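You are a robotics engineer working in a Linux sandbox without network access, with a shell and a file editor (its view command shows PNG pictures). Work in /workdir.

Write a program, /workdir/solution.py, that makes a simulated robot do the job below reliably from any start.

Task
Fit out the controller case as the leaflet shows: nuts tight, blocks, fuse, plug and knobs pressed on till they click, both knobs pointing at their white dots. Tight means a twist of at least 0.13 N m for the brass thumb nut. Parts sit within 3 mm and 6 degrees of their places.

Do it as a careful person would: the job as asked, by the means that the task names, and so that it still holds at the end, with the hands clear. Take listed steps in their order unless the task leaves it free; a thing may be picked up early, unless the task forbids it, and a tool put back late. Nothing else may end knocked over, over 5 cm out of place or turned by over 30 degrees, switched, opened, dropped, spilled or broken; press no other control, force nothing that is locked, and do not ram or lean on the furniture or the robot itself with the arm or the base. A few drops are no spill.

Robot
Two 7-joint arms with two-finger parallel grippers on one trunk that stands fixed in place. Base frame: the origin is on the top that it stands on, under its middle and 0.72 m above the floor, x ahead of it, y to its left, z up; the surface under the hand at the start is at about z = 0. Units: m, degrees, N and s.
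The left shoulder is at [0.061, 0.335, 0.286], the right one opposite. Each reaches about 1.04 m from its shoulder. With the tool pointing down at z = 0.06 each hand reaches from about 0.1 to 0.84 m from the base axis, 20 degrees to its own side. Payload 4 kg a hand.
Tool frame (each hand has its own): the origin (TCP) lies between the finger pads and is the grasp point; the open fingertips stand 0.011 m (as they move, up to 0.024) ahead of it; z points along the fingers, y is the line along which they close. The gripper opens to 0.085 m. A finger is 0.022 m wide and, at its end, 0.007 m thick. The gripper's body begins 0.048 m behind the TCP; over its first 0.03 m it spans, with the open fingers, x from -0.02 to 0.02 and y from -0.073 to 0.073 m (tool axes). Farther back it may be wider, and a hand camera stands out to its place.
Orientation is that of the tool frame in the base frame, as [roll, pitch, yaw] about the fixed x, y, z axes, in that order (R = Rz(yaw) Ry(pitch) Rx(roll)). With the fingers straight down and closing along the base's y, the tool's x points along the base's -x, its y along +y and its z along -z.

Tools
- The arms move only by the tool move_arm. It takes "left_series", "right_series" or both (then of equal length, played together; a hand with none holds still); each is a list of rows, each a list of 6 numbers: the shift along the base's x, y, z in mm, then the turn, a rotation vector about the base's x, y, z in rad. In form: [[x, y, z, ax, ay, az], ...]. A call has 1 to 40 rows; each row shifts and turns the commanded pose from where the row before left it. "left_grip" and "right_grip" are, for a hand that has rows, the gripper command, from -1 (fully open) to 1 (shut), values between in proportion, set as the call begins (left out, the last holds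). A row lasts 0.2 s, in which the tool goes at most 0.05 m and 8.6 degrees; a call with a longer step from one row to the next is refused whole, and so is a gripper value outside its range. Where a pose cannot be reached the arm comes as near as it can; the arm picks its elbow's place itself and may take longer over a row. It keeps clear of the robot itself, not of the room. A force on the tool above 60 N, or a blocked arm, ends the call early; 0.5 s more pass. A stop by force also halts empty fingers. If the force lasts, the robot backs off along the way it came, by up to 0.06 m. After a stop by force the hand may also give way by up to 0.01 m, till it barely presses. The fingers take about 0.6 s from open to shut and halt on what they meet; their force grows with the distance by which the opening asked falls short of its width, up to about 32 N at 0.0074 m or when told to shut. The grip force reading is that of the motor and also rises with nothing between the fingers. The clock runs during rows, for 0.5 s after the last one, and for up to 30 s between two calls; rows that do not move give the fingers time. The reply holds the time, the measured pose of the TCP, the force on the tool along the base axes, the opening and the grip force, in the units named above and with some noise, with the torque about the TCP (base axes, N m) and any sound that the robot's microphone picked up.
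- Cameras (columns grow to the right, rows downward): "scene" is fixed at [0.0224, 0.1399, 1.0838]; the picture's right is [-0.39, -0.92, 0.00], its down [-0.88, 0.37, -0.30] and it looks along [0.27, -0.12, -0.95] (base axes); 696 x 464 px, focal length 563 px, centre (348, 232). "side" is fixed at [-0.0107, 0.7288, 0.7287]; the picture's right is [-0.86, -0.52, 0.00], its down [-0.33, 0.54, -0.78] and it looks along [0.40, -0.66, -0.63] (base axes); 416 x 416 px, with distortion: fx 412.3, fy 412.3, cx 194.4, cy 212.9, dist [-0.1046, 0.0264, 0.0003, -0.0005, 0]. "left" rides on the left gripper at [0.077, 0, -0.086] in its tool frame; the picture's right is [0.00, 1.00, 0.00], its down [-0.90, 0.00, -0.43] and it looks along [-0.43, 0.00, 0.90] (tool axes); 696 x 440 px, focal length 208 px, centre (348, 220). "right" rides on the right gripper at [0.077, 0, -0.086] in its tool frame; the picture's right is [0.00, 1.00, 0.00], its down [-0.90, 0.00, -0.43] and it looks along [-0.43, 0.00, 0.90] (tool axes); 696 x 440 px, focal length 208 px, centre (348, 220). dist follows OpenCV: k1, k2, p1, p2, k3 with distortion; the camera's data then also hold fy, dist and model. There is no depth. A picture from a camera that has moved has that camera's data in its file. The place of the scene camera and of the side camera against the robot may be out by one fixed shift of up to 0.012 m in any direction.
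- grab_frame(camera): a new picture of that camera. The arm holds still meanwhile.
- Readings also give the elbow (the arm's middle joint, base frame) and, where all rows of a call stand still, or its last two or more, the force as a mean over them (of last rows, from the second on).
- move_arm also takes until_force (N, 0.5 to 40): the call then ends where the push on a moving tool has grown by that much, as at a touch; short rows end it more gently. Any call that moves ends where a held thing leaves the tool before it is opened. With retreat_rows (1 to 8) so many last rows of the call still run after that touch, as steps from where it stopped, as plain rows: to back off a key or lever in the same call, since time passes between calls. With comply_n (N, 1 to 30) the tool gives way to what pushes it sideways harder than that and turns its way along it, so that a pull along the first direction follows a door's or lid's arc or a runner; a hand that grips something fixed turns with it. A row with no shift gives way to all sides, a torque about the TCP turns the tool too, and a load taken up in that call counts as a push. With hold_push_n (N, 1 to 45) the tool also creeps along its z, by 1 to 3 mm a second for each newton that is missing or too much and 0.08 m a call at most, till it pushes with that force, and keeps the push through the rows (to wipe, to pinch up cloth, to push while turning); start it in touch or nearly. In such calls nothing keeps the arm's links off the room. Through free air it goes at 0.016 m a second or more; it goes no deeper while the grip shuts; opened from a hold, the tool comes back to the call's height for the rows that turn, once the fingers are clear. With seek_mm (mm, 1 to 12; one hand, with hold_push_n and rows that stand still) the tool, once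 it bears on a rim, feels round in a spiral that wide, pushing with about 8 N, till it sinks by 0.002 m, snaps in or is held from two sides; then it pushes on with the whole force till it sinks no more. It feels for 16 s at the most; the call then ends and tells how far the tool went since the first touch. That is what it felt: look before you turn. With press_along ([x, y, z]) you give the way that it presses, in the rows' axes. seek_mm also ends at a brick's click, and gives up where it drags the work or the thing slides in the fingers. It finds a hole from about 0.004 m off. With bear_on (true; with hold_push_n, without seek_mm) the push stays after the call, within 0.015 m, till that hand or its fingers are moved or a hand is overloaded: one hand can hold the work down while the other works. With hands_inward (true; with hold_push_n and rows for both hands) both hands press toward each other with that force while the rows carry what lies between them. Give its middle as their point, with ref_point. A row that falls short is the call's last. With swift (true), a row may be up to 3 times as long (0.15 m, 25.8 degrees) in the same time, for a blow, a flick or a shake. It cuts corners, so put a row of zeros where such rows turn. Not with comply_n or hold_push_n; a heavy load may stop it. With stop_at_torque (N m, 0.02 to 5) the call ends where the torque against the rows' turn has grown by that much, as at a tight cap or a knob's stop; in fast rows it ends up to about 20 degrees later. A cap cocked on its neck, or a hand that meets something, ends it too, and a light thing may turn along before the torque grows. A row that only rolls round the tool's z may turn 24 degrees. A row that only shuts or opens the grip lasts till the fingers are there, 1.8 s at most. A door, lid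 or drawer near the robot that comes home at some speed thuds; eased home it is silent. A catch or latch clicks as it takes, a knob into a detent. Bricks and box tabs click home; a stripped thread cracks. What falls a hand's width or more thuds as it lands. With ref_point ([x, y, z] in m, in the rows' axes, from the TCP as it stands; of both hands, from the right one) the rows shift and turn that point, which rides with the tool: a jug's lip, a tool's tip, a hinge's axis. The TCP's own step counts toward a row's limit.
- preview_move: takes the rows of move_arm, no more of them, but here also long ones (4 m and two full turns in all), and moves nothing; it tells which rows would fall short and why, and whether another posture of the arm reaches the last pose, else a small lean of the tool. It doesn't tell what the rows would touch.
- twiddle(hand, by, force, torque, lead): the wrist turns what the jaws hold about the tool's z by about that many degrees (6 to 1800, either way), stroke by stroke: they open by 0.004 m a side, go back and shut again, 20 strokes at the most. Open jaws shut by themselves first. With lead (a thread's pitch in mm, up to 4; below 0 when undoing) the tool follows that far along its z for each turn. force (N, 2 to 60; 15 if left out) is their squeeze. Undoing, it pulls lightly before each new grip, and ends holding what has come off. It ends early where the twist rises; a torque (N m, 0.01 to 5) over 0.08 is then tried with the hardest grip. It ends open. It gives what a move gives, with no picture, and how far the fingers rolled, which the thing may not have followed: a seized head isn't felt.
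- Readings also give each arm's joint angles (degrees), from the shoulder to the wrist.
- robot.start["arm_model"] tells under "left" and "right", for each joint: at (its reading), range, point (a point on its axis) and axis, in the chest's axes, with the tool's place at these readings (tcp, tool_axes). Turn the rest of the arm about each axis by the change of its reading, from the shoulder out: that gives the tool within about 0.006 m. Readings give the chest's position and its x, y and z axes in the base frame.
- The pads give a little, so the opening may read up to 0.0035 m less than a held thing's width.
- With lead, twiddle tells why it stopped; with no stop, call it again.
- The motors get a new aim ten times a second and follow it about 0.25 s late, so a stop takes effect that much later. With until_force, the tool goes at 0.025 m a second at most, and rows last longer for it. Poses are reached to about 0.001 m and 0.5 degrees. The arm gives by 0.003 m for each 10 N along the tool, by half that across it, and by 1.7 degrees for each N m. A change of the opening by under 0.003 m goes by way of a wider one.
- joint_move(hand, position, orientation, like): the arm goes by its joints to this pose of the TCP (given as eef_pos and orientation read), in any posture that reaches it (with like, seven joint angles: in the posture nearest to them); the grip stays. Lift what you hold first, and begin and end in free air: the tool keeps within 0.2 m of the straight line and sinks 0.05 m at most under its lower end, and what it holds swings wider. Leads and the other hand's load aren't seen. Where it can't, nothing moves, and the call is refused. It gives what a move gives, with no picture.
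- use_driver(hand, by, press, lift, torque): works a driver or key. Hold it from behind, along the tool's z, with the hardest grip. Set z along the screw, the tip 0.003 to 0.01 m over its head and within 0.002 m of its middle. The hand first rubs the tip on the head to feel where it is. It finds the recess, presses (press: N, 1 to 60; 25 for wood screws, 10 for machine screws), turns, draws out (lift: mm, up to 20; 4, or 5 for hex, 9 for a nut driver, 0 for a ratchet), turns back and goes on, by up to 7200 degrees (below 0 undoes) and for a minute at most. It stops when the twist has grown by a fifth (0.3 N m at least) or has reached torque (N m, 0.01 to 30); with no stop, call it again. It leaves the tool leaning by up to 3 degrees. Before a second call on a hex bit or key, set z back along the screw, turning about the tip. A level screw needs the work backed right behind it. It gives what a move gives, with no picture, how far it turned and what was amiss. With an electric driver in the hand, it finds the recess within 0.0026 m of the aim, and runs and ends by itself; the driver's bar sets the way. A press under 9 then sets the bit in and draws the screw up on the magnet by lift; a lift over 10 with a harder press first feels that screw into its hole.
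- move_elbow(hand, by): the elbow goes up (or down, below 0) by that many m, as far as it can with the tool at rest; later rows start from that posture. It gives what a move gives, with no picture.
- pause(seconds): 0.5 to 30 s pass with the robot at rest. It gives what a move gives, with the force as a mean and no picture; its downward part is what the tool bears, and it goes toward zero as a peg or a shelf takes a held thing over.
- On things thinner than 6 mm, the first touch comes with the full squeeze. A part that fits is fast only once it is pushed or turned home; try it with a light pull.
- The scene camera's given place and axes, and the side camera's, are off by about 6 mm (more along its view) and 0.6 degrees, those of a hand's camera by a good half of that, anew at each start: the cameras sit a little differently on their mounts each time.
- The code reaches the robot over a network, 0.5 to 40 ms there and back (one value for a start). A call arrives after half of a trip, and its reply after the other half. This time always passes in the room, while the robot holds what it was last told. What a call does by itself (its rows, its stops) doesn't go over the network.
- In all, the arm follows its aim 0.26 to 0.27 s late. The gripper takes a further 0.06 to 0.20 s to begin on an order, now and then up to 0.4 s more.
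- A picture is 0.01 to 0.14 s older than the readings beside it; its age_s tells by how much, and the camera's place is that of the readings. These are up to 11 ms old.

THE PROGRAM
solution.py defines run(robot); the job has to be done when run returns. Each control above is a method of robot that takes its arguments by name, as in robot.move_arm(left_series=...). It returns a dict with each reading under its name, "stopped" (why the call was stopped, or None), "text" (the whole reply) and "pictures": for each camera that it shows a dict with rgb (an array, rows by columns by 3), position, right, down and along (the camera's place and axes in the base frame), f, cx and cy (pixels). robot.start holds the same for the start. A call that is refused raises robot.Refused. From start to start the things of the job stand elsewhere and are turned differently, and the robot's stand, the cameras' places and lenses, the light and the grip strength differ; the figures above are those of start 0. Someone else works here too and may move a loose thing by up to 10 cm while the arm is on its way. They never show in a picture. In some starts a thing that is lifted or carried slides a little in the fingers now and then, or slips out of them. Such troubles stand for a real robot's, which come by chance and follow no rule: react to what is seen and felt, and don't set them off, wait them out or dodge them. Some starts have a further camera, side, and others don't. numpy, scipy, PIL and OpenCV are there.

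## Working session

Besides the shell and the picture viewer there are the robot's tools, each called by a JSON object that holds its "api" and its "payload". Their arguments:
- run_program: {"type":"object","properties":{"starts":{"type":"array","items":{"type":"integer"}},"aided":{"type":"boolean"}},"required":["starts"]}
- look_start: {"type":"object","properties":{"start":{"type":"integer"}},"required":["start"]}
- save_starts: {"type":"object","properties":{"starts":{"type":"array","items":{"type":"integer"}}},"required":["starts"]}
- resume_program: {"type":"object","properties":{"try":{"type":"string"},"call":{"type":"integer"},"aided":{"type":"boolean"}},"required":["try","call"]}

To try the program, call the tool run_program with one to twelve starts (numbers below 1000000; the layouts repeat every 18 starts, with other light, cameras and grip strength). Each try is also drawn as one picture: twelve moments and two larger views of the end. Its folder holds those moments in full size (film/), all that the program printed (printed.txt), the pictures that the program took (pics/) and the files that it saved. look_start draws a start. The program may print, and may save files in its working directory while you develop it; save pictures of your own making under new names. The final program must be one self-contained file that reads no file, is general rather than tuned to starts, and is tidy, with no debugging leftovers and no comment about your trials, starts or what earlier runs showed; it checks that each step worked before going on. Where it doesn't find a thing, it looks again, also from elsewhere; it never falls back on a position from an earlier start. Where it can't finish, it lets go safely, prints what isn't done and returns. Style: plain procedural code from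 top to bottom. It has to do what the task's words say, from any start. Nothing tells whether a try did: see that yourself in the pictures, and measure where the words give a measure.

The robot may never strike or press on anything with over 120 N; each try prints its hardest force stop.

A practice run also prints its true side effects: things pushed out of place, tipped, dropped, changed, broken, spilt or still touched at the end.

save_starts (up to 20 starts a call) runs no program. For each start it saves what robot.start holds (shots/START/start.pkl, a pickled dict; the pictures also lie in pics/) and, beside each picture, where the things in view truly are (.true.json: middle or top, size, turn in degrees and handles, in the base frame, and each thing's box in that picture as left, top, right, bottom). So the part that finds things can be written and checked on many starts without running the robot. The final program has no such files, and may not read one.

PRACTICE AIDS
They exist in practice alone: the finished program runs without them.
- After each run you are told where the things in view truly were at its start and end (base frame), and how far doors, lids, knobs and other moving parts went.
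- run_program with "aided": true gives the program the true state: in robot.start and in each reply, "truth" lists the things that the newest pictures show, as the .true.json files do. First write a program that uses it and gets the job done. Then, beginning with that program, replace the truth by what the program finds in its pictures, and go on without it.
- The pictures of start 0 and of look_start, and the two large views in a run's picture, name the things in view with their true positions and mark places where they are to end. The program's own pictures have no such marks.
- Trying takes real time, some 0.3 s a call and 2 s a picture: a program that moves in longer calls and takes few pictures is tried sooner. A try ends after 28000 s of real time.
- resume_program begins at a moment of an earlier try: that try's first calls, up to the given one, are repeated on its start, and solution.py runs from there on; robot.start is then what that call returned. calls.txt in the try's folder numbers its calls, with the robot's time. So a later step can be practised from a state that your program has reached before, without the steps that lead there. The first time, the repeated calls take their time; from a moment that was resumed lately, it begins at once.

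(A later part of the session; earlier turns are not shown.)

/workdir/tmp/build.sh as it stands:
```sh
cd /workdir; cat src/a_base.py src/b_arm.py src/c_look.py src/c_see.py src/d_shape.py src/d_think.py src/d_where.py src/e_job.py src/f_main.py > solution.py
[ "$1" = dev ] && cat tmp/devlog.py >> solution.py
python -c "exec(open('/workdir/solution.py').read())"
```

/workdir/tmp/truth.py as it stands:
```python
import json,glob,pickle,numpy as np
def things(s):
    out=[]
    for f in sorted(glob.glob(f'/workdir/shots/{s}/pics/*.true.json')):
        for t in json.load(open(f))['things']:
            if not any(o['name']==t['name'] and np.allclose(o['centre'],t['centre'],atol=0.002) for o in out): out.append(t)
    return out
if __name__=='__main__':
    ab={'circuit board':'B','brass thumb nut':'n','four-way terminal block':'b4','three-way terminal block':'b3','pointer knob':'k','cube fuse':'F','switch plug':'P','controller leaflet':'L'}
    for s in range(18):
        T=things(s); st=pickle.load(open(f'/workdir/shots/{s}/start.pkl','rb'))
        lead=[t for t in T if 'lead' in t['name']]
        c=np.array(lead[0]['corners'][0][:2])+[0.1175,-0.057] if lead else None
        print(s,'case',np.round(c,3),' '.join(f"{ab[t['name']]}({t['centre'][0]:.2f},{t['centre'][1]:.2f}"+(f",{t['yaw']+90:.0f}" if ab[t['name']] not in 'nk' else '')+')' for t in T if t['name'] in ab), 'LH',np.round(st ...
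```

```bash
cd /workdir; cat src/e_job.py
```

```text
# ---------------------------------------------------------------- choosing grasps

def upright(T):
    return T[2, 2] > 0.9


def lean_of(T):
    return np.degrees(np.arccos(np.clip(-T[2, 2], -1, 1)))


def height_of(kind, T):
    up = np.abs(T[2, :3])
    if kind in ROUND:
        up = np.array([norm(up[:2]), 0, up[2]])
    return min(up @ SIZE[kind], 17.6 if kind == "nut" else np.inf)


def spans(thing, firm):
    """Where the fingers can close on a thing: heading, width, offset along its side, and skew.

    A firm grasp is square and in the middle. Across its short side the plug is pinched beside its lead.
    """
    R, size = thing.T[:3, :3], SIZE[thing.kind]
    if thing.kind in ROUND and abs(R[2, 2]) > 0.9:
        return [(across, size[0], 0, 0) for across in range(0, 360, 15)]
    loose = not firm and thing.kind not in ROUND + ("board",)
    offsets = [(0, -8, 8) if loose else (0,)] * 2
    if thing.kind == "plug":
        offsets[0] = (-14, 14) if loose else ()
    if thing.kind == "board":
        offsets[1] = ()
    skews = (0, -15, 15) if loose and upright(thing.T) else (0,)
    return [(heading(R[:, i]) + flip + skew, size[i], offset, abs(skew)) for i in (0, 1) if abs(R[2, i]) < 0.5
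            for flip in (0, 180) for offset in offsets[i] for skew in skews]


def room(hand, T, gap, boxes):
    """The clearance at a low tool pose and at hover height over it; below zero if it won't do."""
    low, balls = solve(hand, T), gripper(gap)
    high = None if low is None else solve(hand, at_height(T, HOVER))
    if high is None or np.abs(high - low).max() > 45 or apply(T, balls[:, :3])[:, 2].min() < 1.5:
        return -1.0
    return min(clearance(hand, q, balls, boxes) for q in (low, high))


def under_lead(balls):
    """Whether any of the balls would lift the lead on its way up."""
    d = S.lead[:, None] - balls[:, :3]
    return ((norm(d[..., :2], axis=2) < balls[:, 3] + 7) & (d[..., 2] > -balls[:, 3] - 2)).any()


def entry_for(hand, thing, T, width, gap, boxes):
    """The sideways shift at which to come down and go up again clear of the lead, and its cost."""
    balls = carried(T, np.vstack([gripper(gap), gripper(width)]))
    if thing.kind == "plug":
        return np.zeros(3), 0
    balls = np.vstack([balls, carried(thing.T, outline(thing.kind))])
    for aside in (0, 25, -25, 45, -45):
        entry = aside * np.cross(T[:3, 1], (0, 0, 1))
        if not under_lead(balls + np.r_[entry, 0]) and all(
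                room(hand, shift(*entry * k) @ T, gap, boxes) > 3 for k in (0.5, 1) if aside):
            return entry, 4 * abs(aside)
    return np.zeros(3), 1000


def grasps(thing, leans, firm):
    """The ways in which the hands can take a thing where it lies, the handiest first."""
    height, ways = height_of(thing.kind, thing.T), []
    tips = 12 if thing.kind == "board" else np.clip(height - 11, 3, 8) if upright(thing.T) else 2.5
    for hand in S.hands:
        boxes = obstacles(hand, thing)
        for (across, width, offset, skew), lean in itertools.product(spans(thing, firm), leans):
            c, s = np.cos(np.radians(lean)), np.sin(np.radians(lean))
            middle = flat(*thing.T[:2, 3], across - 90, thing.T[2, 3] - height / 2 + tips + 9 * c + 11 * abs(s))
            for back in (0, 3, 6, 9) if lean and not upright(thing.T) else (0,):
                T = middle @ shift(offset - back * np.sign(s)) @ turn("y", -lean) @ DOWN @ shift(z=-15)
                for spare in (20, 12) if skew else (20, 12, 7):
                    free = room(hand, T, width + spare, boxes)
                    if free > 1 + spare / 5:
                        entry, cost = entry_for(hand, thing, T, width, width + spare, boxes)
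                        cost += 4 * abs(lean) + 6 * (20 - spare) - 6 * min(free, 10) + 10 * (back + abs(offset) + skew)
                        cost += np.abs(solve(hand, T) - joints(hand)).max() / 4 + 40 * (hand != S.working)
                        ways.append(SimpleNamespace(hand=hand, take=T, width=width, gap=width + spare, entry=entry,
                                                    grasp=gripped(thing, T), boxes=boxes, cost=cost,
                                                    slack=6 if skew or thing.kind == "plug" else 1.5))
                        break
    return sorted(ways, key=lambda way: way.cost)


def gripped(thing, tool):
    """The thing's pose in the tool frame, once the fingers have centred and squared it."""
    H = inv(tool) @ thing.T
    H[1, 3] = 0
    axis = H[:3, np.abs(H[1, :3]).argmax()]
    if thing.kind in ROUND:
        axis = np.array([0, 1, 0]) - H[1, 2] * H[:3, 2]
    square = Rotation.align_vectors([[0, np.sign(axis[1]), 0]], [axis])[0]
    H[:3, :3] = square.as_matrix() @ H[:3, :3]
    return H


def winding(plug, way, put):
    """How far the plug is left turned from its heading on the board, counting whole turns."""
    now = wrap(heading(plug.T[:2, 1]) - heading(S.case[:2, 1]))
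    near = apply(inv(plug.T), S.lead[norm(S.lead - plug.T[:3, 3], axis=1) < 40])
    if abs(now) > 120 and near[:, 1].sum() * now < 0:
        now -= 360 * np.sign(now)
    path = [links(way.hand, q)[2] for q in np.linspace(solve(way.hand, way.take), solve(way.hand, put), 12)]
    return abs(now + sum(wrap(heading(b[:2, 1]) - heading(a[:2, 1])) for a, b in zip(path, path[1:])))


def fitting_plan(thing, seats):
    """The handiest way to bring a thing straight to one of the seats, or None."""
    plans = []
    for leans in ((0,), (15, -15, 30, -30), (45, -45)):
        for way, seat in itertools.product(grasps(thing, leans, True)[:60], seats):
            put = seat @ inv(way.grasp)
            free = room(way.hand, put, way.width + 8, way.boxes) if lean_of(put) <= STEEPEST[thing.kind] else -1
            if free < 1.5 or thing.kind == "plug" and winding(thing, way, put) > 180:
                continue
            start, end = (SIDE[way.hand] * solve(way.hand, T)[6] for T in (way.take, put))
            cost = way.cost + 4 * lean_of(put) - 6 * min(free, 8) + abs(end - start) / 4
            if thing.kind != "nut" or -150 < end < -95:
                plans.append((cost, way, seat))
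        if any(cost < 300 for cost, _, _ in plans):
            break
    return min(plans, key=lambda plan: plan[0], default=None)


def free_spots(thing):
    """Bare places on the bench, well apart, where a thing can be set down; the handiest first."""
    boxes, need = obstacles(S.working, thing), 140 if thing.kind == "board" else 45
    local = grid(np.arange(-200, 161, 20), np.arange(-400, 341, 20), [5])
    points = apply(S.case, local[np.abs(local[:, 1]) > 125 + need])
    spots = []
    for p in sorted(points, key=lambda p: norm(p - S.case[:3, 3]) + norm(p - thing.T[:3, 3]) / 2):
        if len(spots) == 12 or any(norm(p[:2] - spot) < 50 for spot in spots):
            continue
        if thing.kind == "plug":
            handy = norm(p - apply(S.case, SWITCH)) < 260 and apply(inv(S.case), p)[1] > 0
        else:
            handy = not under_lead(np.r_[p, need][None])
        if handy and min(distance(np.r_[p, 0][None], boxes), norm(S.clutter - p[:2], axis=1).min()) > need:
            spots.append(p[:2])
    return spots


def landing(thing, grasp, spot, yaw):
    """The pose in which a thing so held can be set down: upright, or as near to it as the wrist can tip it."""
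    lean = wrap(heading((-grasp[2, 2], -grasp[0, 2])))
    while abs(lean) > 50:
        lean -= 90 * np.sign(lean)
    R = turn("z", yaw) @ turn("y", -lean) @ DOWN @ grasp
    R[:3, 3] = *spot, height_of(thing.kind, R) / 2
    return R


def staging_plan(thing, seats):
    """The handiest way to move a thing to a free spot from which it can be fitted, or None."""
    ways, spots, useless = grasps(thing, (0, 15, -15, 30, -30, 45, -45), False), free_spots(thing), set()
    ways.sort(key=lambda way: way.cost - 400 * landing(thing, way.grasp, (0, 0), 0)[2, 2])
    for way in ways[:80]:
        turns = heading(way.take[:2, 1]) - 90 + np.array([0, 45, -45, 90, -90, 135, -135, 180])
        for (i, spot), yaw in itertools.product(enumerate(spots), turns):
            goal = landing(thing, way.grasp, spot, yaw)
            put = goal @ inv(way.grasp)
            if i in useless or room(way.hand, put, way.width + 10, way.boxes) < 5:
                continue
            if thing.kind == "plug" and winding(thing, way, put) > 140:
                continue
            there, thing.T = thing.T, goal
            good = not upright(goal) or fitting_plan(thing, seats) is not None
            thing.T = there
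            if good:
                return way.cost, way, goal
            useless.add(i)
    return None


# ---------------------------------------------------------------- taking and setting down

def sink(hand, depth, force):
    """Go straight down, or till something pushes back."""
    slide(hand, (0, 0, -depth), step=3.0, until_force=force)


def confirm(hand, thing):
    """Take a last look at a thing from just above it."""
    view = take_picture(hand)
    seen = polish(thing.kind, thing.T, [view], (1.5, 1.5, 0, 0, 0, 3))
    if seen.quality < 0.6 * thing.quality or apart(seen, thing) > 3:
        raise Trouble(f"the {thing.kind} isn't where it was")
    thing.T = pointing(seen.T, view)[0] if thing.kind == "knob" and upright(seen.T) else seen.T


def pick(thing, way):
    """Take the thing this way and lift it."""
    hand, entry = way.hand, shift(*way.entry)
    take_turn(hand)
    grip(hand, way.gap)
    travel(hand, at_height(entry @ way.take, HOVER))
    step_to(hand, shift(z=45) @ entry @ way.take)
    before = thing.T
    confirm(hand, thing)
    spin = heading((thing.T @ inv(before))[:2, 0])
    if thing.kind in ROUND and abs(before[2, 2]) > 0.9:
        if thing.kind == "knob" and upright(before) and abs(spin) > 15:
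            raise Trouble("the knob points elsewhere than it seemed to")
        spin = 0
    take = flat(*thing.T[:2, 3], spin) @ shift(*-before[:2, 3]) @ way.take
    step_to(hand, shift(z=28) @ entry @ take)
    sink(hand, 28, 5)
    if way.entry.any():
        slide(hand, -way.entry, step=3.0, until_force=5)
    if norm(where(hand)[:3, 3] - take[:3, 3]) > 4.5:
        raise Trouble(f"the fingers met something beside the {thing.kind}")
    grip(hand, 0)
    if not -4.5 < opening(hand) - way.width < way.slack:
        grip(hand, way.gap)
        raise Trouble(f"the fingers didn't close on the {thing.kind} alone")
    thing.grasp, thing.gap, S.held = gripped(thing, where(hand)), opening(hand), thing
    if way.entry.any():
        slide(hand, (0, 0, 2))
        slide(hand, way.entry, step=4.0)
    if slide(hand, (0, 0, 20), step=4.0, until_force=12):
        let_go(hand, thing)
        raise Trouble(f"the {thing.kind} doesn't come free")
    S.clutter = S.clutter[norm(S.clutter - thing.T[:2, 3], axis=1) > (150 if thing.kind == "board" else 32)]
    rise(hand)


def check_hold(hand, thing):
    """See whether the held thing has slid; a small slide, which shows across the line of sight, is allowed for."""
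    tool = where(hand)
    seen = polish(thing.kind, tool @ thing.grasp, [take_picture(hand)], (1.5, 0, 1.5, 0, 2.5, 0), tool)
    now, sight = inv(tool) @ seen.T, thing.grasp[:3, 3] - LENS
    across = np.cross((0, -1, 0), sight) / norm(sight)
    slid = across @ (now - thing.grasp)[:3, 3] / (across @ -tool[2, :3])
    tipped = np.degrees(Rotation.from_matrix((now @ inv(thing.grasp))[:3, :3]).magnitude())
    if seen.quality < 0.45 or abs(slid) > 5 or tipped > (15 if thing.kind == "nut" else 7):
        raise Trouble(f"the {thing.kind} has shifted in the fingers")
    if abs(slid) > 1.5:
        thing.grasp = shift(*-slid * tool[2, :3]) @ thing.grasp


def bring(hand, thing, goal, above):
    """Carry the held thing to a height over its goal."""
    travel(hand, at_height(goal @ inv(thing.grasp), HOVER), thing)
    step_to(hand, shift(z=above) @ goal @ inv(thing.grasp))


def let_go(hand, thing):
    thing.T, S.held = where(hand) @ thing.grasp, None
    grip(hand, thing.gap + 9)
    slide(hand, (0, 0, 30), step=8.0)
    rise(hand)


def set_down(hand, thing, goal):
    bring(hand, thing, goal, 16)
    sink(hand, 22, 3)
    let_go(hand, thing)


def recover():
    """After a mishap: raise the hand, and put down what it holds."""
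    hand, thing = S.working, S.held
    S.aim[hand] = where(hand)
    rise(hand)
    if thing is not None:
        boxes, now = obstacles(hand, thing), heading(where(hand)[:2, 1]) - 90
        for spot, yaw in itertools.product(free_spots(thing), (0, 45, -45, 90, -90, 135, -135, 180)):
            goal = landing(thing, thing.grasp, spot, now + yaw)
            put = goal @ inv(thing.grasp)
            if room(hand, shift(z=8) @ put, thing.gap + 10, boxes) > 5:
                return set_down(hand, thing, goal)
        raise Trouble(f"there is no room to put the {thing.kind} down")


# ---------------------------------------------------------------- fitting

def over_seat(hand, thing, seat):
    return (where(hand) @ thing.grasp)[2, 3] - seat[2, 3]


def offer(hand, thing, seat, above):
    """Hold the part a little over its seat, allowing for how it sits in the fingers."""
    bring(hand, thing, seat, above + 10)
    check_hold(hand, thing)
    step_to(hand, shift(z=above) @ seat @ inv(thing.grasp))


def feel_in(hand, force, reach):
    """Feel round for the hole, and push the held part into it."""
    down = {} if lean_of(where(hand)) < 3 else {"press_along": [0, 0, -1]}
    rows(hand, [np.zeros(6)] * 2, hold_push_n=force, seek_mm=reach, **down)


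def lay_board(hand, thing, seat):
    offer(hand, thing, seat, 20)
    sink(hand, 26, 7)
    if over_seat(hand, thing, seat) > 3:
        feel_in(hand, 7, 4)
    if over_seat(hand, thing, seat) > 4:
        raise Trouble("the board doesn't go over the studs")
    let_go(hand, thing)


def twist_withstood(hand):
    """The most twist that the gripped nut withstands while the fingers turn on slowly over its facets."""
    twists = [0]
    roll(hand, 120, 3, stop_at_torque=0.25)
    while len(twists) < 25 and max(twists) < 0.2:
        roll(hand, 3, 3)
        twists.append(S.reply[hand + "_torque"][2])
    return max(twists)


def tighten(hand, home):
    """Run a started nut down stroke by stroke from this tool pose, and twist it tight."""
    seated, twists = False, []
    for _ in range(22):
        grip(hand, 25)
        roll(hand, 20 - (heading(home[:2, 1]) - heading(where(hand)[:2, 1]) + 20) % 360, 14)
        if twists and (twists[-1] > TIGHT + 0.04 or sum(twist >= TIGHT for twist in twists) > 2):
            return
        slide(hand, (home - S.aim[hand])[:3, 3])
        grip(hand, 0)
        if opening(hand) < 12:
            grip(hand, 25)
            raise Trouble("the nut is gone from its stud")
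        if seated:
            twists.append(twist_withstood(hand))
            seated = twists[-1] > TIGHT / 2
        else:
            seated = roll(hand, 280, 14, stop_at_torque=0.1)
    grip(hand, 25)
    raise Failure("a nut didn't come tight")


def screw_on(hand, thing, seat):
    """Set a nut on its stud, turn it till the thread holds against a pull, and tighten it."""
    offer(hand, thing, seat, 17)
    sink(hand, 17, 3)
    if over_seat(hand, thing, seat) > 6:
        feel_in(hand, 5, 3)
    T = where(hand) @ thing.grasp
    if norm(T[:2, 3] - seat[:2, 3]) > 3:
        raise Trouble("the nut came down beside its stud")
    home = flat(*(T + seat)[:2, 3] / 2, heading(where(hand)[:2, 1]) - 90, seat[2, 3] + 22) @ DOWN
    rows(hand, [[0, 0, 0, 0, 0, -np.radians(8)]] * 40, hold_push_n=4,
         ref_point=((T - where(hand))[:3, 3] / 1000).tolist())
    if slide(hand, (0, 0, 6), step=1.0, until_force=4) is None:
        raise Trouble("the nut's thread didn't take")
    thing.T, S.held = seat, None
    tighten(hand, home)
    rise(hand)


def press_on(hand, thing, seat):
    """Press a block, the fuse, a knob or the plug on till it clicks."""
    above = 20 if thing.kind == "knob" else 15
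    offer(hand, thing, seat, above)
    S.clicked = False
    sink(hand, above + 7, 12)
    if not S.clicked:
        slide(hand, (0, 0, 3))
        feel_in(hand, 16, 3)
    if not S.clicked:
        raise Trouble(f"the {thing.kind} didn't click home")
    let_go(hand, thing)


def set_pointer(hand, thing, seat):
    """Turn a fitted knob till it points at its dot."""
    for _ in range(8):
        put = seat @ inv(thing.grasp)
        step_to(hand, shift(z=35) @ put)
        T, match = pointing(seat, take_picture(hand))
        error = heading((inv(seat) @ T)[:2, 0])
        if match < 0.75 or abs(error) < 3:
            break
        step_to(hand, shift(z=20) @ put)
        sink(hand, 19, 5)
        grip(hand, 12)
        rows(hand, [[0, 0, 0, 0, 0, -np.radians(np.clip(error, -30, 30)) / 6]] * 6,
             ref_point=((seat - where(hand))[:3, 3] / 1000).tolist())
        grip(hand, 24)
        slide(hand, (0, 0, 25), step=8.0)
    rise(hand)
    if match < 0.75 or abs(error) > 5:
        raise Trouble("the knob doesn't point at its dot")


def check_seat(thing, seat):
    """See that a part sits at its seat, and note just where."""
    for count in (3 if thing.kind == "board" else 2, 3):
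        views = look_around(seat[:3, 3], (260,) if thing.kind == "board" else (230,), count)
        if views:
            seen = polish(thing.kind, seat, views, (1, 1, 1.5, 0, 0, 0 if thing.kind in ROUND else 1))
            off = inv(seat) @ seen.T
            if seen.quality > 0.6 and norm(off[:3, 3]) < 2.7 and abs(heading(off[:2, 0])) < 5:
                thing.T = seen.T
                return
    raise Trouble(f"the {thing.kind} doesn't sit right")


def fit(kind, seat):
    """Fetch a part of this kind and fit it at its seat."""
    yaws = {"nut": range(0, 360, 15), "block4": (0, 180), "block3": (0, 180), "fuse": (0, 180)}.get(kind, (0,))
    seats = [seat @ turn("z", yaw) for yaw in yaws]
    for _ in range(12):
        try:
            recover()
            thing = locate(kind)
            plan = fitting_plan(thing, seats)
            staging = staging_plan(thing, seats) if plan is None or plan[0] > 900 else None
            if staging is not None and (plan is None or staging[0] < 900):
                _, way, goal = staging
                pick(thing, way)
                set_down(way.hand, thing, goal)
                continue
            if plan is None:
                raise Trouble(f"no hand can take the {kind} where it lies")
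            _, way, goal = plan
            pick(thing, way)
            {"board": lay_board, "nut": screw_on}.get(kind, press_on)(way.hand, thing, goal)
            if kind == "knob":
                set_pointer(way.hand, thing, goal)
            check_seat(thing, goal)
            S.things = [other for other in S.things if other is not thing]
            S.fitted.append(thing)
            return
        except Trouble as trouble:
            print(f"{kind}: {trouble}")
    raise Failure(f"the {kind} couldn't be fitted")
```

```bash
cd /workdir; export OMP_NUM_THREADS=1 OPENBLAS_NUM_THREADS=1; cat tmp/t_plan.py; cat tmp/t13.py
```

```text
import sys,pickle,time; sys.path.insert(0,'/workdir/tmp')
exec(''.join(open(f'/workdir/src/{n}.py').read() for n in 'a_base b_arm c_look c_see d_shape d_think d_where e_job'.split()))
from truth import things
from fake import Fake
KIND={'circuit board':'board','brass thumb nut':'nut','four-way terminal block':'block4','three-way terminal block':'block3','pointer knob':'knob','cube fuse':'fuse','switch plug':'plug'}
src=open('/workdir/tmp/aided.py').read()
exec(src[src.index('def tlist'):src.index('TAG=')]); exec(src[src.index('def bare'):src.index('    LOG.append(dict(tag=\'start\'')])
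S.clutter=grid(np.arange(-100,150,20),np.arange(-900,900,20))
def take_picture(h): return SimpleNamespace(hand=h,given=where(h)@shift(*LENS))
for n in map(int,sys.argv[1:]):
    setup(Fake(n,globals())); S.mount={None:np.eye(4),'left':np.eye(4),'right':np.eye(4)}; lf=S.leaflet; S.leaflet=None; th=S.things; S.things=[]
    out=[str([len(case_views(h)) for h in S.hands]),str([len(look_around(apply(S.case,(*p,0)),(340,),1)) for p in BENCH]).replace(', ','')]; S.leaflet=lf; S.things=th
    S.board=S.case@shift(*BOARD_SEAT); t0=time.time()
    for kind,place in [('board',SINK)]+STEPS:
        seat=S.board@shift(*place); seats=[seat@turn('z',y) for y in {"nut": range(0, 360, 15), "block4": (0, 180), "block3": (0, 180), "fuse": (0, 180)}.get(kind, (0,))]
        thing=min([t for t in S.things if t.kind==kind],key=lambda t:norm(t.T[:3,3]-S.case[:3,3]))
        nv=len(look_around(thing.T[:3,3],(215,280),3))
        p=fitting_plan(thing,seats)
        if p is None:
            st=staging_plan(thing,seats)
            if st: out.append(f"[{st[1].hand[0]}{lean_of(st[1].take):.0f} {st[2][0,3]:.0f},{st[2][1,3]:.0f},{st[2][2,2]:.1f}]"); thing.T=st[2]; p=fitting_plan(thing,seats)
        thing.T=seat; n2=len(look_around(seat[:3,3],(230,),2))
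        out.append(f"{kind[:2]}{'' if nv==3 else '!%d'%nv}{'' if n2==2 else '?%d'%n2}:"+('NONE' if p is None else f"{p[1].hand[0]}{lean_of(p[1].take):.0f}/{lean_of(p[2]@inv(p[1].grasp)):.0f}"+(f"g{p[1].gap-p[1].width}" if p[1].gap-p[1].width<20 else '')))
        S.things = [other for other in S.things if other is not thing]; S.fitted.append(thing)
    print(n,' '.join(out),round(time.time()-t0),flush=True)
import resource,pickle,time
exec(open('/workdir/solution.py').read())
mb('import'); L=pickle.load(open('/workdir/tmp/few.pkl','rb')); mb('log')
vars(S).update(clicked=False, working=None, held=None, case=None, leaflet=None,things=[], fitted=[], lead=np.zeros((0, 3)), wood={},mount={name: np.eye(4) for name in (None, *SIDE)},hands=list(SIDE))
def mk(e): S.reply=e['read']; return view_of(e['pic']|{'rgb':cv2.imdecode(e['png'],1)},e['cam'])
S.reply=L[0]['read']; S.case=guess_case([view_of(p['pic']|{'rgb':cv2.imdecode(p['png'],1)},n if n in SIDE else None) for n,p in L[0]['pics'].items() if n!='side']); mb('guess')
v=[mk(e) for e in L[1:13]]; S.case=calibrate(v,S.case); learn_wood(v[:6]); learn_wood(v[6:]); v=v[::3]; mb('cal')
v+=[mk(e) for e in L[13:18]]; survey([],v); del v; mb('survey'); print(S.leaflet[:2,3],S.things[0].T[:2,3],len(S.clutter))
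v=[mk(e) for e in L[18:21]]; b=fit_board(v,S.things[0].T[:3,3]); mb('board'); print(b.quality)
v=[mk(e) for e in L[26:29]]; p=L[26]['target']; r=recognise(v,p,'nut'); mb('rec'); print([(t.kind,t.quality) for t in r]); trace_lead(v,p); mb('lead')
```

```bash
cd /workdir; export OMP_NUM_THREADS=1 OPENBLAS_NUM_THREADS=1; (timeout 550 python tmp/t_plan.py 0 1 2 3 4 5 6 7 8 > tmp/p1.txt 2>&1 & timeout 550 python tmp/t_plan.py 9 10 11 12 13 14 15 16 17 > tmp/p2.txt 2>&1; wait); cat tmp/p1.txt tmp/p2.txt | cut -c1-260
```

```text
0 [6, 6] [11111] bo:r0/0 nu:r0/0 nu:l0/0 nu:r0/0 bl:r0/0 [r30 334,191,1.0] bl:r0/0 bl:r0/0 fu:l15/15 kn:r0/0 kn:l0/0 pl:r0/0 11
1 [6] [11111] bo:r15/15 nu:r0/0 nu:r0/0 nu:r0/0 bl:r0/0g12 bl:r0/0 bl:r0/0 [r45 879,-576,1.0] fu!2:r30/30 kn:r15/15 kn:r0/0 pl:r0/0 7
2 [6, 6] [11111] bo:r0/0 nu:r0/0 nu:r0/0 nu:l0/0 bl:r0/0 bl:l0/0 bl:r0/0 fu:r15/15 kn:l0/0 kn:l0/0 pl:r0/0 9
3 [6, 6] [11111] bo:r0/0 nu:r0/0 nu:r0/0 nu:r0/0 bl:r0/0 bl:r0/0 bl:r0/0g12 fu:r30/30 kn:l0/0 kn:l0/0 pl:r0/0 9
4 [6, 6] [11111] bo:r0/0 nu:r0/0 nu:r0/0 [r15 314,191,1.0] nu:r0/0 bl:r0/0 bl:r0/0 bl:l30/30 fu:l0/0 kn:l0/0 kn:l0/0 [r0 434,191,1.0] pl:r0/0 12
5 [6, 6] [11111] bo:l0/0 nu:r0/0 nu:r0/0 [r15 314,191,1.0] nu:r0/0 bl:r0/0 bl:r0/0 bl:r0/0 fu:r15/15 kn:l0/0 kn:l0/0 pl:r0/0 13
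6 [6, 6] [11111] bo:l0/0 nu:r0/0 nu:r0/0 nu:l0/0 bl:r0/0 bl:r0/0 bl:r0/0 fu:r15/15 kn:r0/0 kn:r0/0 pl:l30/30g12 9
7 [6, 6] [11111] bo:r15/15 nu:r0/0 nu:r0/0 [r15 374,191,1.0] nu:r0/0 bl:r30/30g12 bl:r0/0 bl:r0/0g7 fu:r0/0 kn:l0/0 kn:l15/15 [l45 454,191,1.0] pl:r0/0 15
8 [6, 6] [11111] bo:l0/0 nu:r0/0 nu:r0/0 nu:r0/0 bl:r0/0 bl:r0/0 bl:r0/0 fu:r30/30 kn:r0/0 kn:l0/0 pl:r15/29 10
9 [4, 6] [11111] bo:r0/0 nu:r0/0 nu:r0/0 nu:r0/0 bl:r0/0 bl:r15/15 bl:l15/15 [r45 314,-469,1.0] fu:r0/0 kn:r0/0 kn:r0/0 [r15 434,-109,1.0] pl:r0/0 12
10 [6, 6] [11111] bo:r15/15 nu:r0/0 nu:r0/0 [r45 244,191,1.0] nu:r0/0 bl:r0/0 bl:r0/0 bl:r0/0 fu:l15/15 kn:l0/0 kn:l0/0 pl:r30/30g12 11
11 [6, 6] [11011] bo:l0/0 nu:r0/0 nu:r0/0 [r45 294,291,1.0] nu:r0/0 bl:r0/0 bl:r0/0 bl:r0/0 fu:l0/0 kn:r0/0 kn:r0/0 pl:r15/15 11
12 [6, 6] [11111] bo:r0/0 nu:l0/0 nu:r0/0 nu:l0/0 bl:r0/0 bl:r0/0g12 bl:r0/0 fu:r15/15 kn:r0/0 kn:l0/0 [r15 434,191,1.0] pl:r0/0 9
13 [6, 6] [11111] bo:r0/0 nu:r0/0 nu:l0/0 nu:r0/0 bl:r15/15 bl:r0/0 bl:r0/0 fu:l0/0 kn:r0/0 kn:l0/0 pl:r0/0 9
14 [6, 6] [11111] bo:r0/0 nu:l0/0 [r15 354,191,1.0] nu:r0/0 [r15 354,191,1.0] nu:r0/0 bl:r0/0 bl:r0/0 bl:r30/30 fu:l30/30 kn:r0/0 kn:r0/0 [r0 434,191,1.0] pl:r0/0 15
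15 [6, 6] [11111] bo:r15/15 nu:r0/0 nu:r0/0 nu:r0/0 [r15 384,-59,1.0] bl:l0/0 bl:l0/0 bl:r0/0 fu:r0/0 kn:r0/0 kn:r0/0 pl:r0/0 12
16 [6, 6] [11111] bo:r0/0 nu:r0/0 nu:r0/0 [r15 314,191,1.0] nu:r0/0 bl:r0/0g12 bl:r0/0 bl:r15/15 fu:l0/0 kn:l0/0 kn:l0/0 pl:r0/0 13
17 [6, 6] [11111] bo:r0/0 nu:r0/0 nu:r0/0 nu:r0/0 bl:l0/0 bl:l0/0 bl:r0/0 fu:r15/15 kn:r0/0g7 kn:r0/0 [r0 404,-59,1.0] pl:r0/0 12
```

```bash
cd /workdir; sh tmp/build.sh dev; free -m; df -h /workdir | tail -1
```

```text
               total        used        free      shared  buff/cache   available
Mem:            3984         373        3504          13         329        3610
Swap:              0           0           0
/dev/vda        252G  4.8G   77G   6% /
```

{"api": "run_program", "payload": {"starts": [0,1,5,7,10,14], "aided": true}}

```text
start 0: the program ran to its end; ended at 1036 s after 641 calls; force stops 0; side effects: none; picture: runs/027_start0/film.png
truly, at the start (base frame, m): circuit board middle [0.431, -0.301, 0.018], turned -85.0 degrees; brass thumb nut middle [0.282, 0.323, 0.008], turned -88.0 degrees; brass thumb nut middle [0.379, 0.336, 0.008], turned 110.0 degrees; brass thumb nut middle [0.326, 0.183, 0.008], turned 108.0 degrees; four-way terminal block middle [0.216, 0.226, 0.011], turned -41.0 degrees; three-way terminal block middle [0.381, 0.137, 0.011], turned -152.0 degrees; four-way terminal block middle [0.265, 0.173, 0.011], turned -29.0 degrees; pointer knob middle [0.431, 0.143, 0.01], turned -65.0 degrees; pointer knob middle [0.433, 0.318, 0.01], turned -153.0 degrees; cube fuse middle [0.064, -0.058, 0.011], turned 6.0 degrees; switch plug middle [0.393, 0.213, 0.009], turned 40.0 degrees; folded orange t-shirt middle [0.399, 0.548, 0.029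], turned -89.0 degrees; folded orange t-shirt middle [0.406, 0.551, 0.009], turned -91.0 degrees; orange switch lead middle [0.335, 0.132, 0.03]; controller leaflet middle [0.679, 0.01, 0.133], turned -90.0 degrees
truly, at the end (base frame, m): circuit board middle [0.405, 0.01, 0.049], turned -90.0 degrees; brass thumb nut middle [0.365, -0.035, 0.041], turned -80.0 degrees; brass thumb nut middle [0.365, 0.01, 0.041], turned 80.0 degrees; brass thumb nut middle [0.365, 0.055, 0.041], turned 75.0 degrees; four-way terminal block middle [0.324, 0.062, 0.044], turned -90.0 degrees; three-way terminal block middle [0.324, 0.01, 0.044], turned -90.0 degrees; four-way terminal block middle [0.324, -0.042, 0.044], turned -90.0 degrees; pointer knob middle [0.477, -0.04, 0.051], turned -89.0 degrees; pointer knob middle [0.427, -0.04, 0.051], turned -90.0 degrees; cube fuse middle [0.478, 0.01, 0.044], turned 90.0 degrees; switch plug middle [0.471, 0.058, 0.042], turned -90.0 degrees; folded orange t-shirt middle [0.399, 0.548, 0.029], turned -89.0 degrees; folded orange t-shirt middle [0.406, 0.551, 0.009], turned -91.0 degrees
truly, parts that move: second ball valve lever turns from 90 (shut) to 0 (open) degrees: -0 at the start, -0 to -0 on the way, -0 at the end
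824 looking: the right arm was stopped: stopped (right hand): the arm was blocked; the command
825 looking: the right arm was stopped: stopped (right hand): the arm was blocked (forearm on 
1030 The case is fitted out.
wall 1119 MB 338

start 1: the program ran to its end; ended at 865 s after 529 calls; force stops 0; side effects: kit fuse is still touched; picture: runs/027_start1/film.png
truly, at the start (base frame, m): circuit board middle [0.689, -0.728, 0.018], turned -62.0 degrees; brass thumb nut middle [0.518, -0.362, 0.008], turned 97.0 degrees; brass thumb nut middle [0.565, -0.203, 0.008], turned 137.0 degrees; brass thumb nut middle [0.576, -0.134, 0.008], turned -148.0 degrees; four-way terminal block middle [0.477, -0.402, 0.011], turned -63.0 degrees; three-way terminal block middle [0.464, -0.313, 0.011], turned -94.0 degrees; four-way terminal block middle [0.658, -0.276, 0.011], turned -60.0 degrees; pointer knob middle [0.711, -0.222, 0.01], turned -172.0 degrees; pointer knob middle [0.58, -0.06, 0.01], turned -47.0 degrees; cube fuse middle [0.941, -0.615, 0.011], turned -125.0 degrees; switch plug middle [0.663, -0.211, 0.009], turned -17.0 degrees; folded orange t-shirt middle [0.319, -0.038, 0.029], turned -44.0 degrees; folded orange t-shirt middle [0.321, -0.031, 0.009], turned -46.0 degrees; orange switch lead middle [0.607, -0.344, 0.045]
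truly, at the end (base frame, m): circuit board middle [0.704, -0.414, 0.049], turned -45.0 degrees; brass thumb nut middle [0.643, -0.41, 0.041], turned 82.0 degrees; brass thumb nut middle [0.675, -0.442, 0.041], turned 83.0 degrees; brass thumb nut middle [0.707, -0.474, 0.041], turned -129.0 degrees; four-way terminal block middle [0.684, -0.508, 0.044], turned -45.0 degrees; three-way terminal block middle [0.647, -0.471, 0.044], turned -45.0 degrees; four-way terminal block middle [0.61, -0.434, 0.044], turned -45.0 degrees; pointer knob middle [0.711, -0.222, 0.01], turned -172.0 degrees; pointer knob middle [0.58, -0.06, 0.01], turned -47.0 degrees; cube fuse middle [0.219, -0.596, 0.23], turned 177.0 degrees; switch plug middle [0.663, -0.212, 0.009], turned -24.0 degrees; folded orange t-shirt middle [0.319, -0.038, 0.029], turned -44.0 degrees; folded orange t-shirt middle [0.321, -0.031, 0.009], turned -46.0 degrees
truly, parts that move: second ball valve lever turns from 90 (shut) to 0 (open) degrees: -0 at the start, -0 to -0 on the way, -0 at the end
859 fuse: joint_move was refused: it found no way there; nothing moved
859 fuse: joint_move was refused: it found no way there; nothing moved
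859 fuse: joint_move was refused: it found no way there; nothing moved
859 fuse: joint_move was refused: it found no way there; nothing moved
859 fuse: joint_move was refused: it found no way there; nothing moved
859 fuse: joint_move was refused: it found no way there; nothing moved
859 fuse: joint_move was refused: it found no way there; nothing moved
859 fuse: joint_move was refused: it found no way there; nothing moved
859 fuse: joint_move was refused: it found no way there; nothing moved
859 fuse: joint_move was refused: it found no way there; nothing moved
859 fuse: joint_move was refused: it found no way there; nothing moved
859 fuse: joint_move was refused: it found no way there; nothing moved
859 Stopped because the fuse couldn't be fitted. Not fitted: fuse, knob, knob, plug.
859 Clearing away: joint_move was refused: it found no way there; nothing moved.
wall 961 MB 307

start 5: the program ran to its end; ended at 1073 s after 657 calls; force stops 0; side effects: none; picture: runs/027_start5/film.png
truly, at the start (base frame, m): circuit board middle [0.313, -0.232, 0.018], turned 88.0 degrees; brass thumb nut middle [0.169, 0.325, 0.008], turned 67.0 degrees; brass thumb nut middle [0.298, 0.227, 0.008], turned -81.0 degrees; brass thumb nut middle [0.491, 0.223, 0.008], turned -32.0 degrees; four-way terminal block middle [0.245, 0.161, 0.011], turned -58.0 degrees; three-way terminal block middle [0.303, 0.287, 0.011], turned -103.0 degrees; four-way terminal block middle [0.375, 0.212, 0.011], turned -95.0 degrees; pointer knob middle [0.551, 0.301, 0.01], turned -15.0 degrees; pointer knob middle [0.6, 0.31, 0.01], turned 88.0 degrees; cube fuse middle [0.322, -0.362, 0.011], turned 99.0 degrees; switch plug middle [0.464, 0.165, 0.009], turned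 141.0 degrees; controller leaflet middle [0.669, 0.028, 0.133], turned -92.0 degrees; orange switch lead middle [0.372, 0.138, 0.041]; folded orange t-shirt middle [0.398, 0.548, 0.029], turned -89.0 degrees; folded orange t-shirt middle [0.405, 0.551, 0.009], turned -91.0 degrees
truly, at the end (base frame, m): circuit board middle [0.405, 0.01, 0.049], turned -90.0 degrees; brass thumb nut middle [0.365, 0.055, 0.041], turned 179.0 degrees; brass thumb nut middle [0.365, -0.035, 0.041], turned -25.0 degrees; brass thumb nut middle [0.365, 0.01, 0.041], turned 3.0 degrees; four-way terminal block middle [0.324, 0.062, 0.044], turned -90.0 degrees; three-way terminal block middle [0.324, 0.01, 0.044], turned -90.0 degrees; four-way terminal block middle [0.324, -0.042, 0.044], turned -90.0 degrees; pointer knob middle [0.427, -0.04, 0.051], turned -85.0 degrees; pointer knob middle [0.477, -0.04, 0.051], turned -86.0 degrees; cube fuse middle [0.477, 0.01, 0.046], turned 90.0 degrees; switch plug middle [0.471, 0.058, 0.043], turned -91.0 degrees; folded orange t-shirt middle [0.398, 0.548, 0.029], turned -89.0 degrees; folded orange t-shirt middle [0.405, 0.551, 0.009], turned -91.0 degrees
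1066 The case is fitted out.
wall 1153 MB 338

start 7: the program ran to its end; ended at 1046 s after 562 calls; force stops 0; side effects: none; picture: runs/027_start7/film.png
truly, at the start (base frame, m): circuit board middle [0.226, -0.376, 0.018], turned -11.0 degrees; brass thumb nut middle [0.311, 0.347, 0.008], turned -123.0 degrees; brass thumb nut middle [0.35, 0.303, 0.008], turned 74.0 degrees; brass thumb nut middle [0.344, 0.189, 0.008], turned -148.0 degrees; four-way terminal block middle [0.249, 0.152, 0.011], turned 8.0 degrees; three-way terminal block middle [0.268, 0.232, 0.011], turned -46.0 degrees; four-way terminal block middle [0.429, 0.138, 0.011], turned 139.0 degrees; pointer knob middle [0.547, 0.226, 0.01], turned 26.0 degrees; pointer knob middle [0.608, 0.247, 0.01], turned -159.0 degrees; cube fuse middle [0.44, -0.251, 0.011], turned 132.0 degrees; switch plug middle [0.456, 0.183, 0.007], turned 9.0 degrees; orange switch lead middle [0.354, 0.149, 0.042]; controller leaflet middle [0.677, -0.008, 0.133], turned -88.0 degrees; folded orange t-shirt middle [0.399, 0.548, 0.029], turned -89.0 degrees; folded orange t-shirt middle [0.406, 0.551, 0.009], turned -91.0 degrees
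truly, at the end (base frame, m): circuit board middle [0.405, 0.01, 0.049], turned -90.0 degrees; brass thumb nut middle [0.434, 0.246, 0.008], turned 159.0 degrees; brass thumb nut middle [0.365, 0.01, 0.041], turned 138.0 degrees; brass thumb nut middle [0.365, -0.035, 0.041], turned -177.0 degrees; four-way terminal block middle [0.249, 0.152, 0.011], turned 8.0 degrees; three-way terminal block middle [0.268, 0.232, 0.011], turned -46.0 degrees; four-way terminal block middle [0.429, 0.138, 0.011], turned 139.0 degrees; pointer knob middle [0.547, 0.226, 0.01], turned 26.0 degrees; pointer knob middle [0.608, 0.247, 0.01], turned -159.0 degrees; cube fuse middle [0.44, -0.251, 0.011], turned 132.0 degrees; switch plug middle [0.45, 0.261, 0.011], turned 68.0 degrees; folded orange t-shirt middle [0.399, 0.548, 0.029], turned -89.0 degrees; folded orange t-shirt middle [0.406, 0.551, 0.009], turned -91.0 degrees
595 nut: the nut isn't where it was
640 nut: the nut slipped out of the fingers
702 nut: the fingers didn't close on the nut alone
749 nut: the nut slipped out of the fingers
859 nut: the fingers met something beside the nut
895 nut: the nut isn't where it was
930 nut: the nut isn't where it was
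966 nut: the nut isn't where it was
1004 nut: the nut isn't where it was
1041 nut: the nut isn't where it was
1041 Stopped because the nut couldn't be fitted. Not fitted: nut, block4, block3, block4, fuse,
wall 1241 MB 351

start 10: the program ran to its end; ended at 1279 s after 760 calls; force stops 0; side effects: none; picture: runs/027_start10/film.png
truly, at the start (base frame, m): circuit board middle [0.337, -0.292, 0.018], turned 55.0 degrees; brass thumb nut middle [0.118, 0.279, 0.008], turned 115.0 degrees; brass thumb nut middle [0.338, 0.197, 0.008], turned 112.0 degrees; brass thumb nut middle [0.243, 0.308, 0.008], turned -161.0 degrees; four-way terminal block middle [0.146, 0.131, 0.011], turned -135.0 degrees; three-way terminal block middle [0.287, 0.137, 0.011], turned -81.0 degrees; four-way terminal block middle [0.376, 0.21, 0.011], turned -96.0 degrees; pointer knob middle [0.452, 0.271, 0.01], turned -121.0 degrees; pointer knob middle [0.366, 0.329, 0.01], turned 42.0 degrees; cube fuse middle [0.028, -0.203, 0.011], turned -138.0 degrees; switch plug middle [0.43, 0.152, 0.009], turned -115.0 degrees; controller leaflet middle [0.592, -0.025, 0.133], turned -92.0 degrees; orange switch lead middle [0.304, 0.137, 0.034]; folded orange t-shirt middle [0.349, 0.548, 0.029], turned -89.0 degrees
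truly, at the end (base frame, m): circuit board middle [0.355, 0.01, 0.049], turned -90.0 degrees; brass thumb nut middle [0.315, 0.01, 0.041], turned -150.0 degrees; brass thumb nut middle [0.315, -0.035, 0.041], turned 89.0 degrees; brass thumb nut middle [0.315, 0.055, 0.041], turned -128.0 degrees; four-way terminal block middle [0.274, 0.062, 0.044], turned -90.0 degrees; three-way terminal block middle [0.274, 0.01, 0.044], turned -90.0 degrees; four-way terminal block middle [0.274, -0.042, 0.044], turned -90.0 degrees; pointer knob middle [0.427, -0.04, 0.051], turned -90.0 degrees; pointer knob middle [0.377, -0.04, 0.051], turned -88.0 degrees; cube fuse middle [0.427, 0.011, 0.045], turned -91.0 degrees; switch plug middle [0.251, 0.119, 0.007], turned -65.0 degrees; folded orange t-shirt middle [0.349, 0.548, 0.029], turned -89.0 degrees; folded orange t-shirt middle [0.356, 0.551, 0.009], turned -91.0 degrees
truly, parts that move: ball valve lever turns from 90 (shut) to 0 (open) degrees: -0 at the start, -0 to -0 on the way, -0 at the end
773 block3: the block3 has shifted in the fingers
1059 plug: no hand can take the plug where it lies
1076 plug: no hand can take the plug where it lies
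1090 plug: no hand can take the plug where it lies
1107 plug: no hand can take the plug where it lies
1124 plug: no hand can take the plug where it lies
1140 plug: no hand can take the plug where it lies
1175 plug: the plug isn't where it was
1210 plug: no hand can take the plug where it lies
1224 plug: no hand can take the plug where it lies
1238 plug: no hand can take the plug where it lies
1253 plug: no hand can take the plug where it lies
1268 plug: no hand can take the plug where it lies
1268 Stopped because the plug couldn't be fitted. Not fitted: plug.
wall 1466 MB 339

start 14: the program ran to its end; ended at 361 s after 214 calls; force stops 0; side effects: kit nut1 is still touched; picture: runs/027_start14/film.png
truly, at the start (base frame, m): circuit board middle [0.353, -0.23, 0.018], turned 99.0 degrees; brass thumb nut middle [0.19, 0.324, 0.008], turned -27.0 degrees; brass thumb nut middle [0.294, 0.346, 0.008], turned 168.0 degrees; brass thumb nut middle [0.396, 0.307, 0.008], turned 15.0 degrees; four-way terminal block middle [0.132, 0.219, 0.011], turned 30.0 degrees; three-way terminal block middle [0.323, 0.238, 0.011], turned -154.0 degrees; four-way terminal block middle [0.501, 0.179, 0.011], turned -149.0 degrees; pointer knob middle [0.406, 0.207, 0.01], turned -9.0 degrees; pointer knob middle [0.372, 0.265, 0.01], turned -140.0 degrees; cube fuse middle [0.141, -0.269, 0.011], turned -103.0 degrees; switch plug middle [0.454, 0.137, 0.009], turned -97.0 degrees; orange switch lead middle [0.334, 0.128, 0.03]; folded orange t-shirt middle [0.398, 0.548, 0.029], turned -89.0 degrees; folded orange t-shirt middle [0.405, 0.551, 0.009], turned -91.0 degrees; controller leaflet middle [0.66, 0.059, 0.133], turned -88.0 degrees
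truly, at the end (base frame, m): circuit board middle [0.405, 0.011, 0.049], turned -90.0 degrees; brass thumb nut middle [0.19, 0.324, 0.008], turned -27.0 degrees; brass thumb nut middle [0.22, 0.606, 0.231], turned -117.0 degrees; brass thumb nut middle [0.365, 0.01, 0.041], turned 14.0 degrees; four-way terminal block middle [0.132, 0.219, 0.011], turned 30.0 degrees; three-way terminal block middle [0.323, 0.238, 0.011], turned -154.0 degrees; four-way terminal block middle [0.501, 0.179, 0.011], turned -149.0 degrees; pointer knob middle [0.406, 0.207, 0.01], turned -9.0 degrees; pointer knob middle [0.372, 0.265, 0.01], turned -140.0 degrees; cube fuse middle [0.141, -0.269, 0.011], turned -103.0 degrees; switch plug middle [0.454, 0.137, 0.009], turned -97.0 degrees; folded orange t-shirt middle [0.398, 0.548, 0.029], turned -89.0 degrees; folded orange t-shirt middle [0.405, 0.551, 0.009], turned -91.0 degrees
355 nut: joint_move was refused: it found no way there; nothing moved
355 nut: joint_move was refused: it found no way there; nothing moved
355 nut: joint_move was refused: it found no way there; nothing moved
355 nut: joint_move was refused: it found no way there; nothing moved
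355 nut: joint_move was refused: it found no way there; nothing moved
355 nut: joint_move was refused: it found no way there; nothing moved
355 nut: joint_move was refused: it found no way there; nothing moved
355 nut: joint_move was refused: it found no way there; nothing moved
355 nut: joint_move was refused: it found no way there; nothing moved
355 nut: joint_move was refused: it found no way there; nothing moved
355 nut: joint_move was refused: it found no way there; nothing moved
355 nut: joint_move was refused: it found no way there; nothing moved
355 Stopped because the nut couldn't be fitted. Not fitted: nut, nut, block4, block3, block4, 
355 Clearing away: joint_move was refused: it found no way there; nothing moved.
wall 417 MB 332
```

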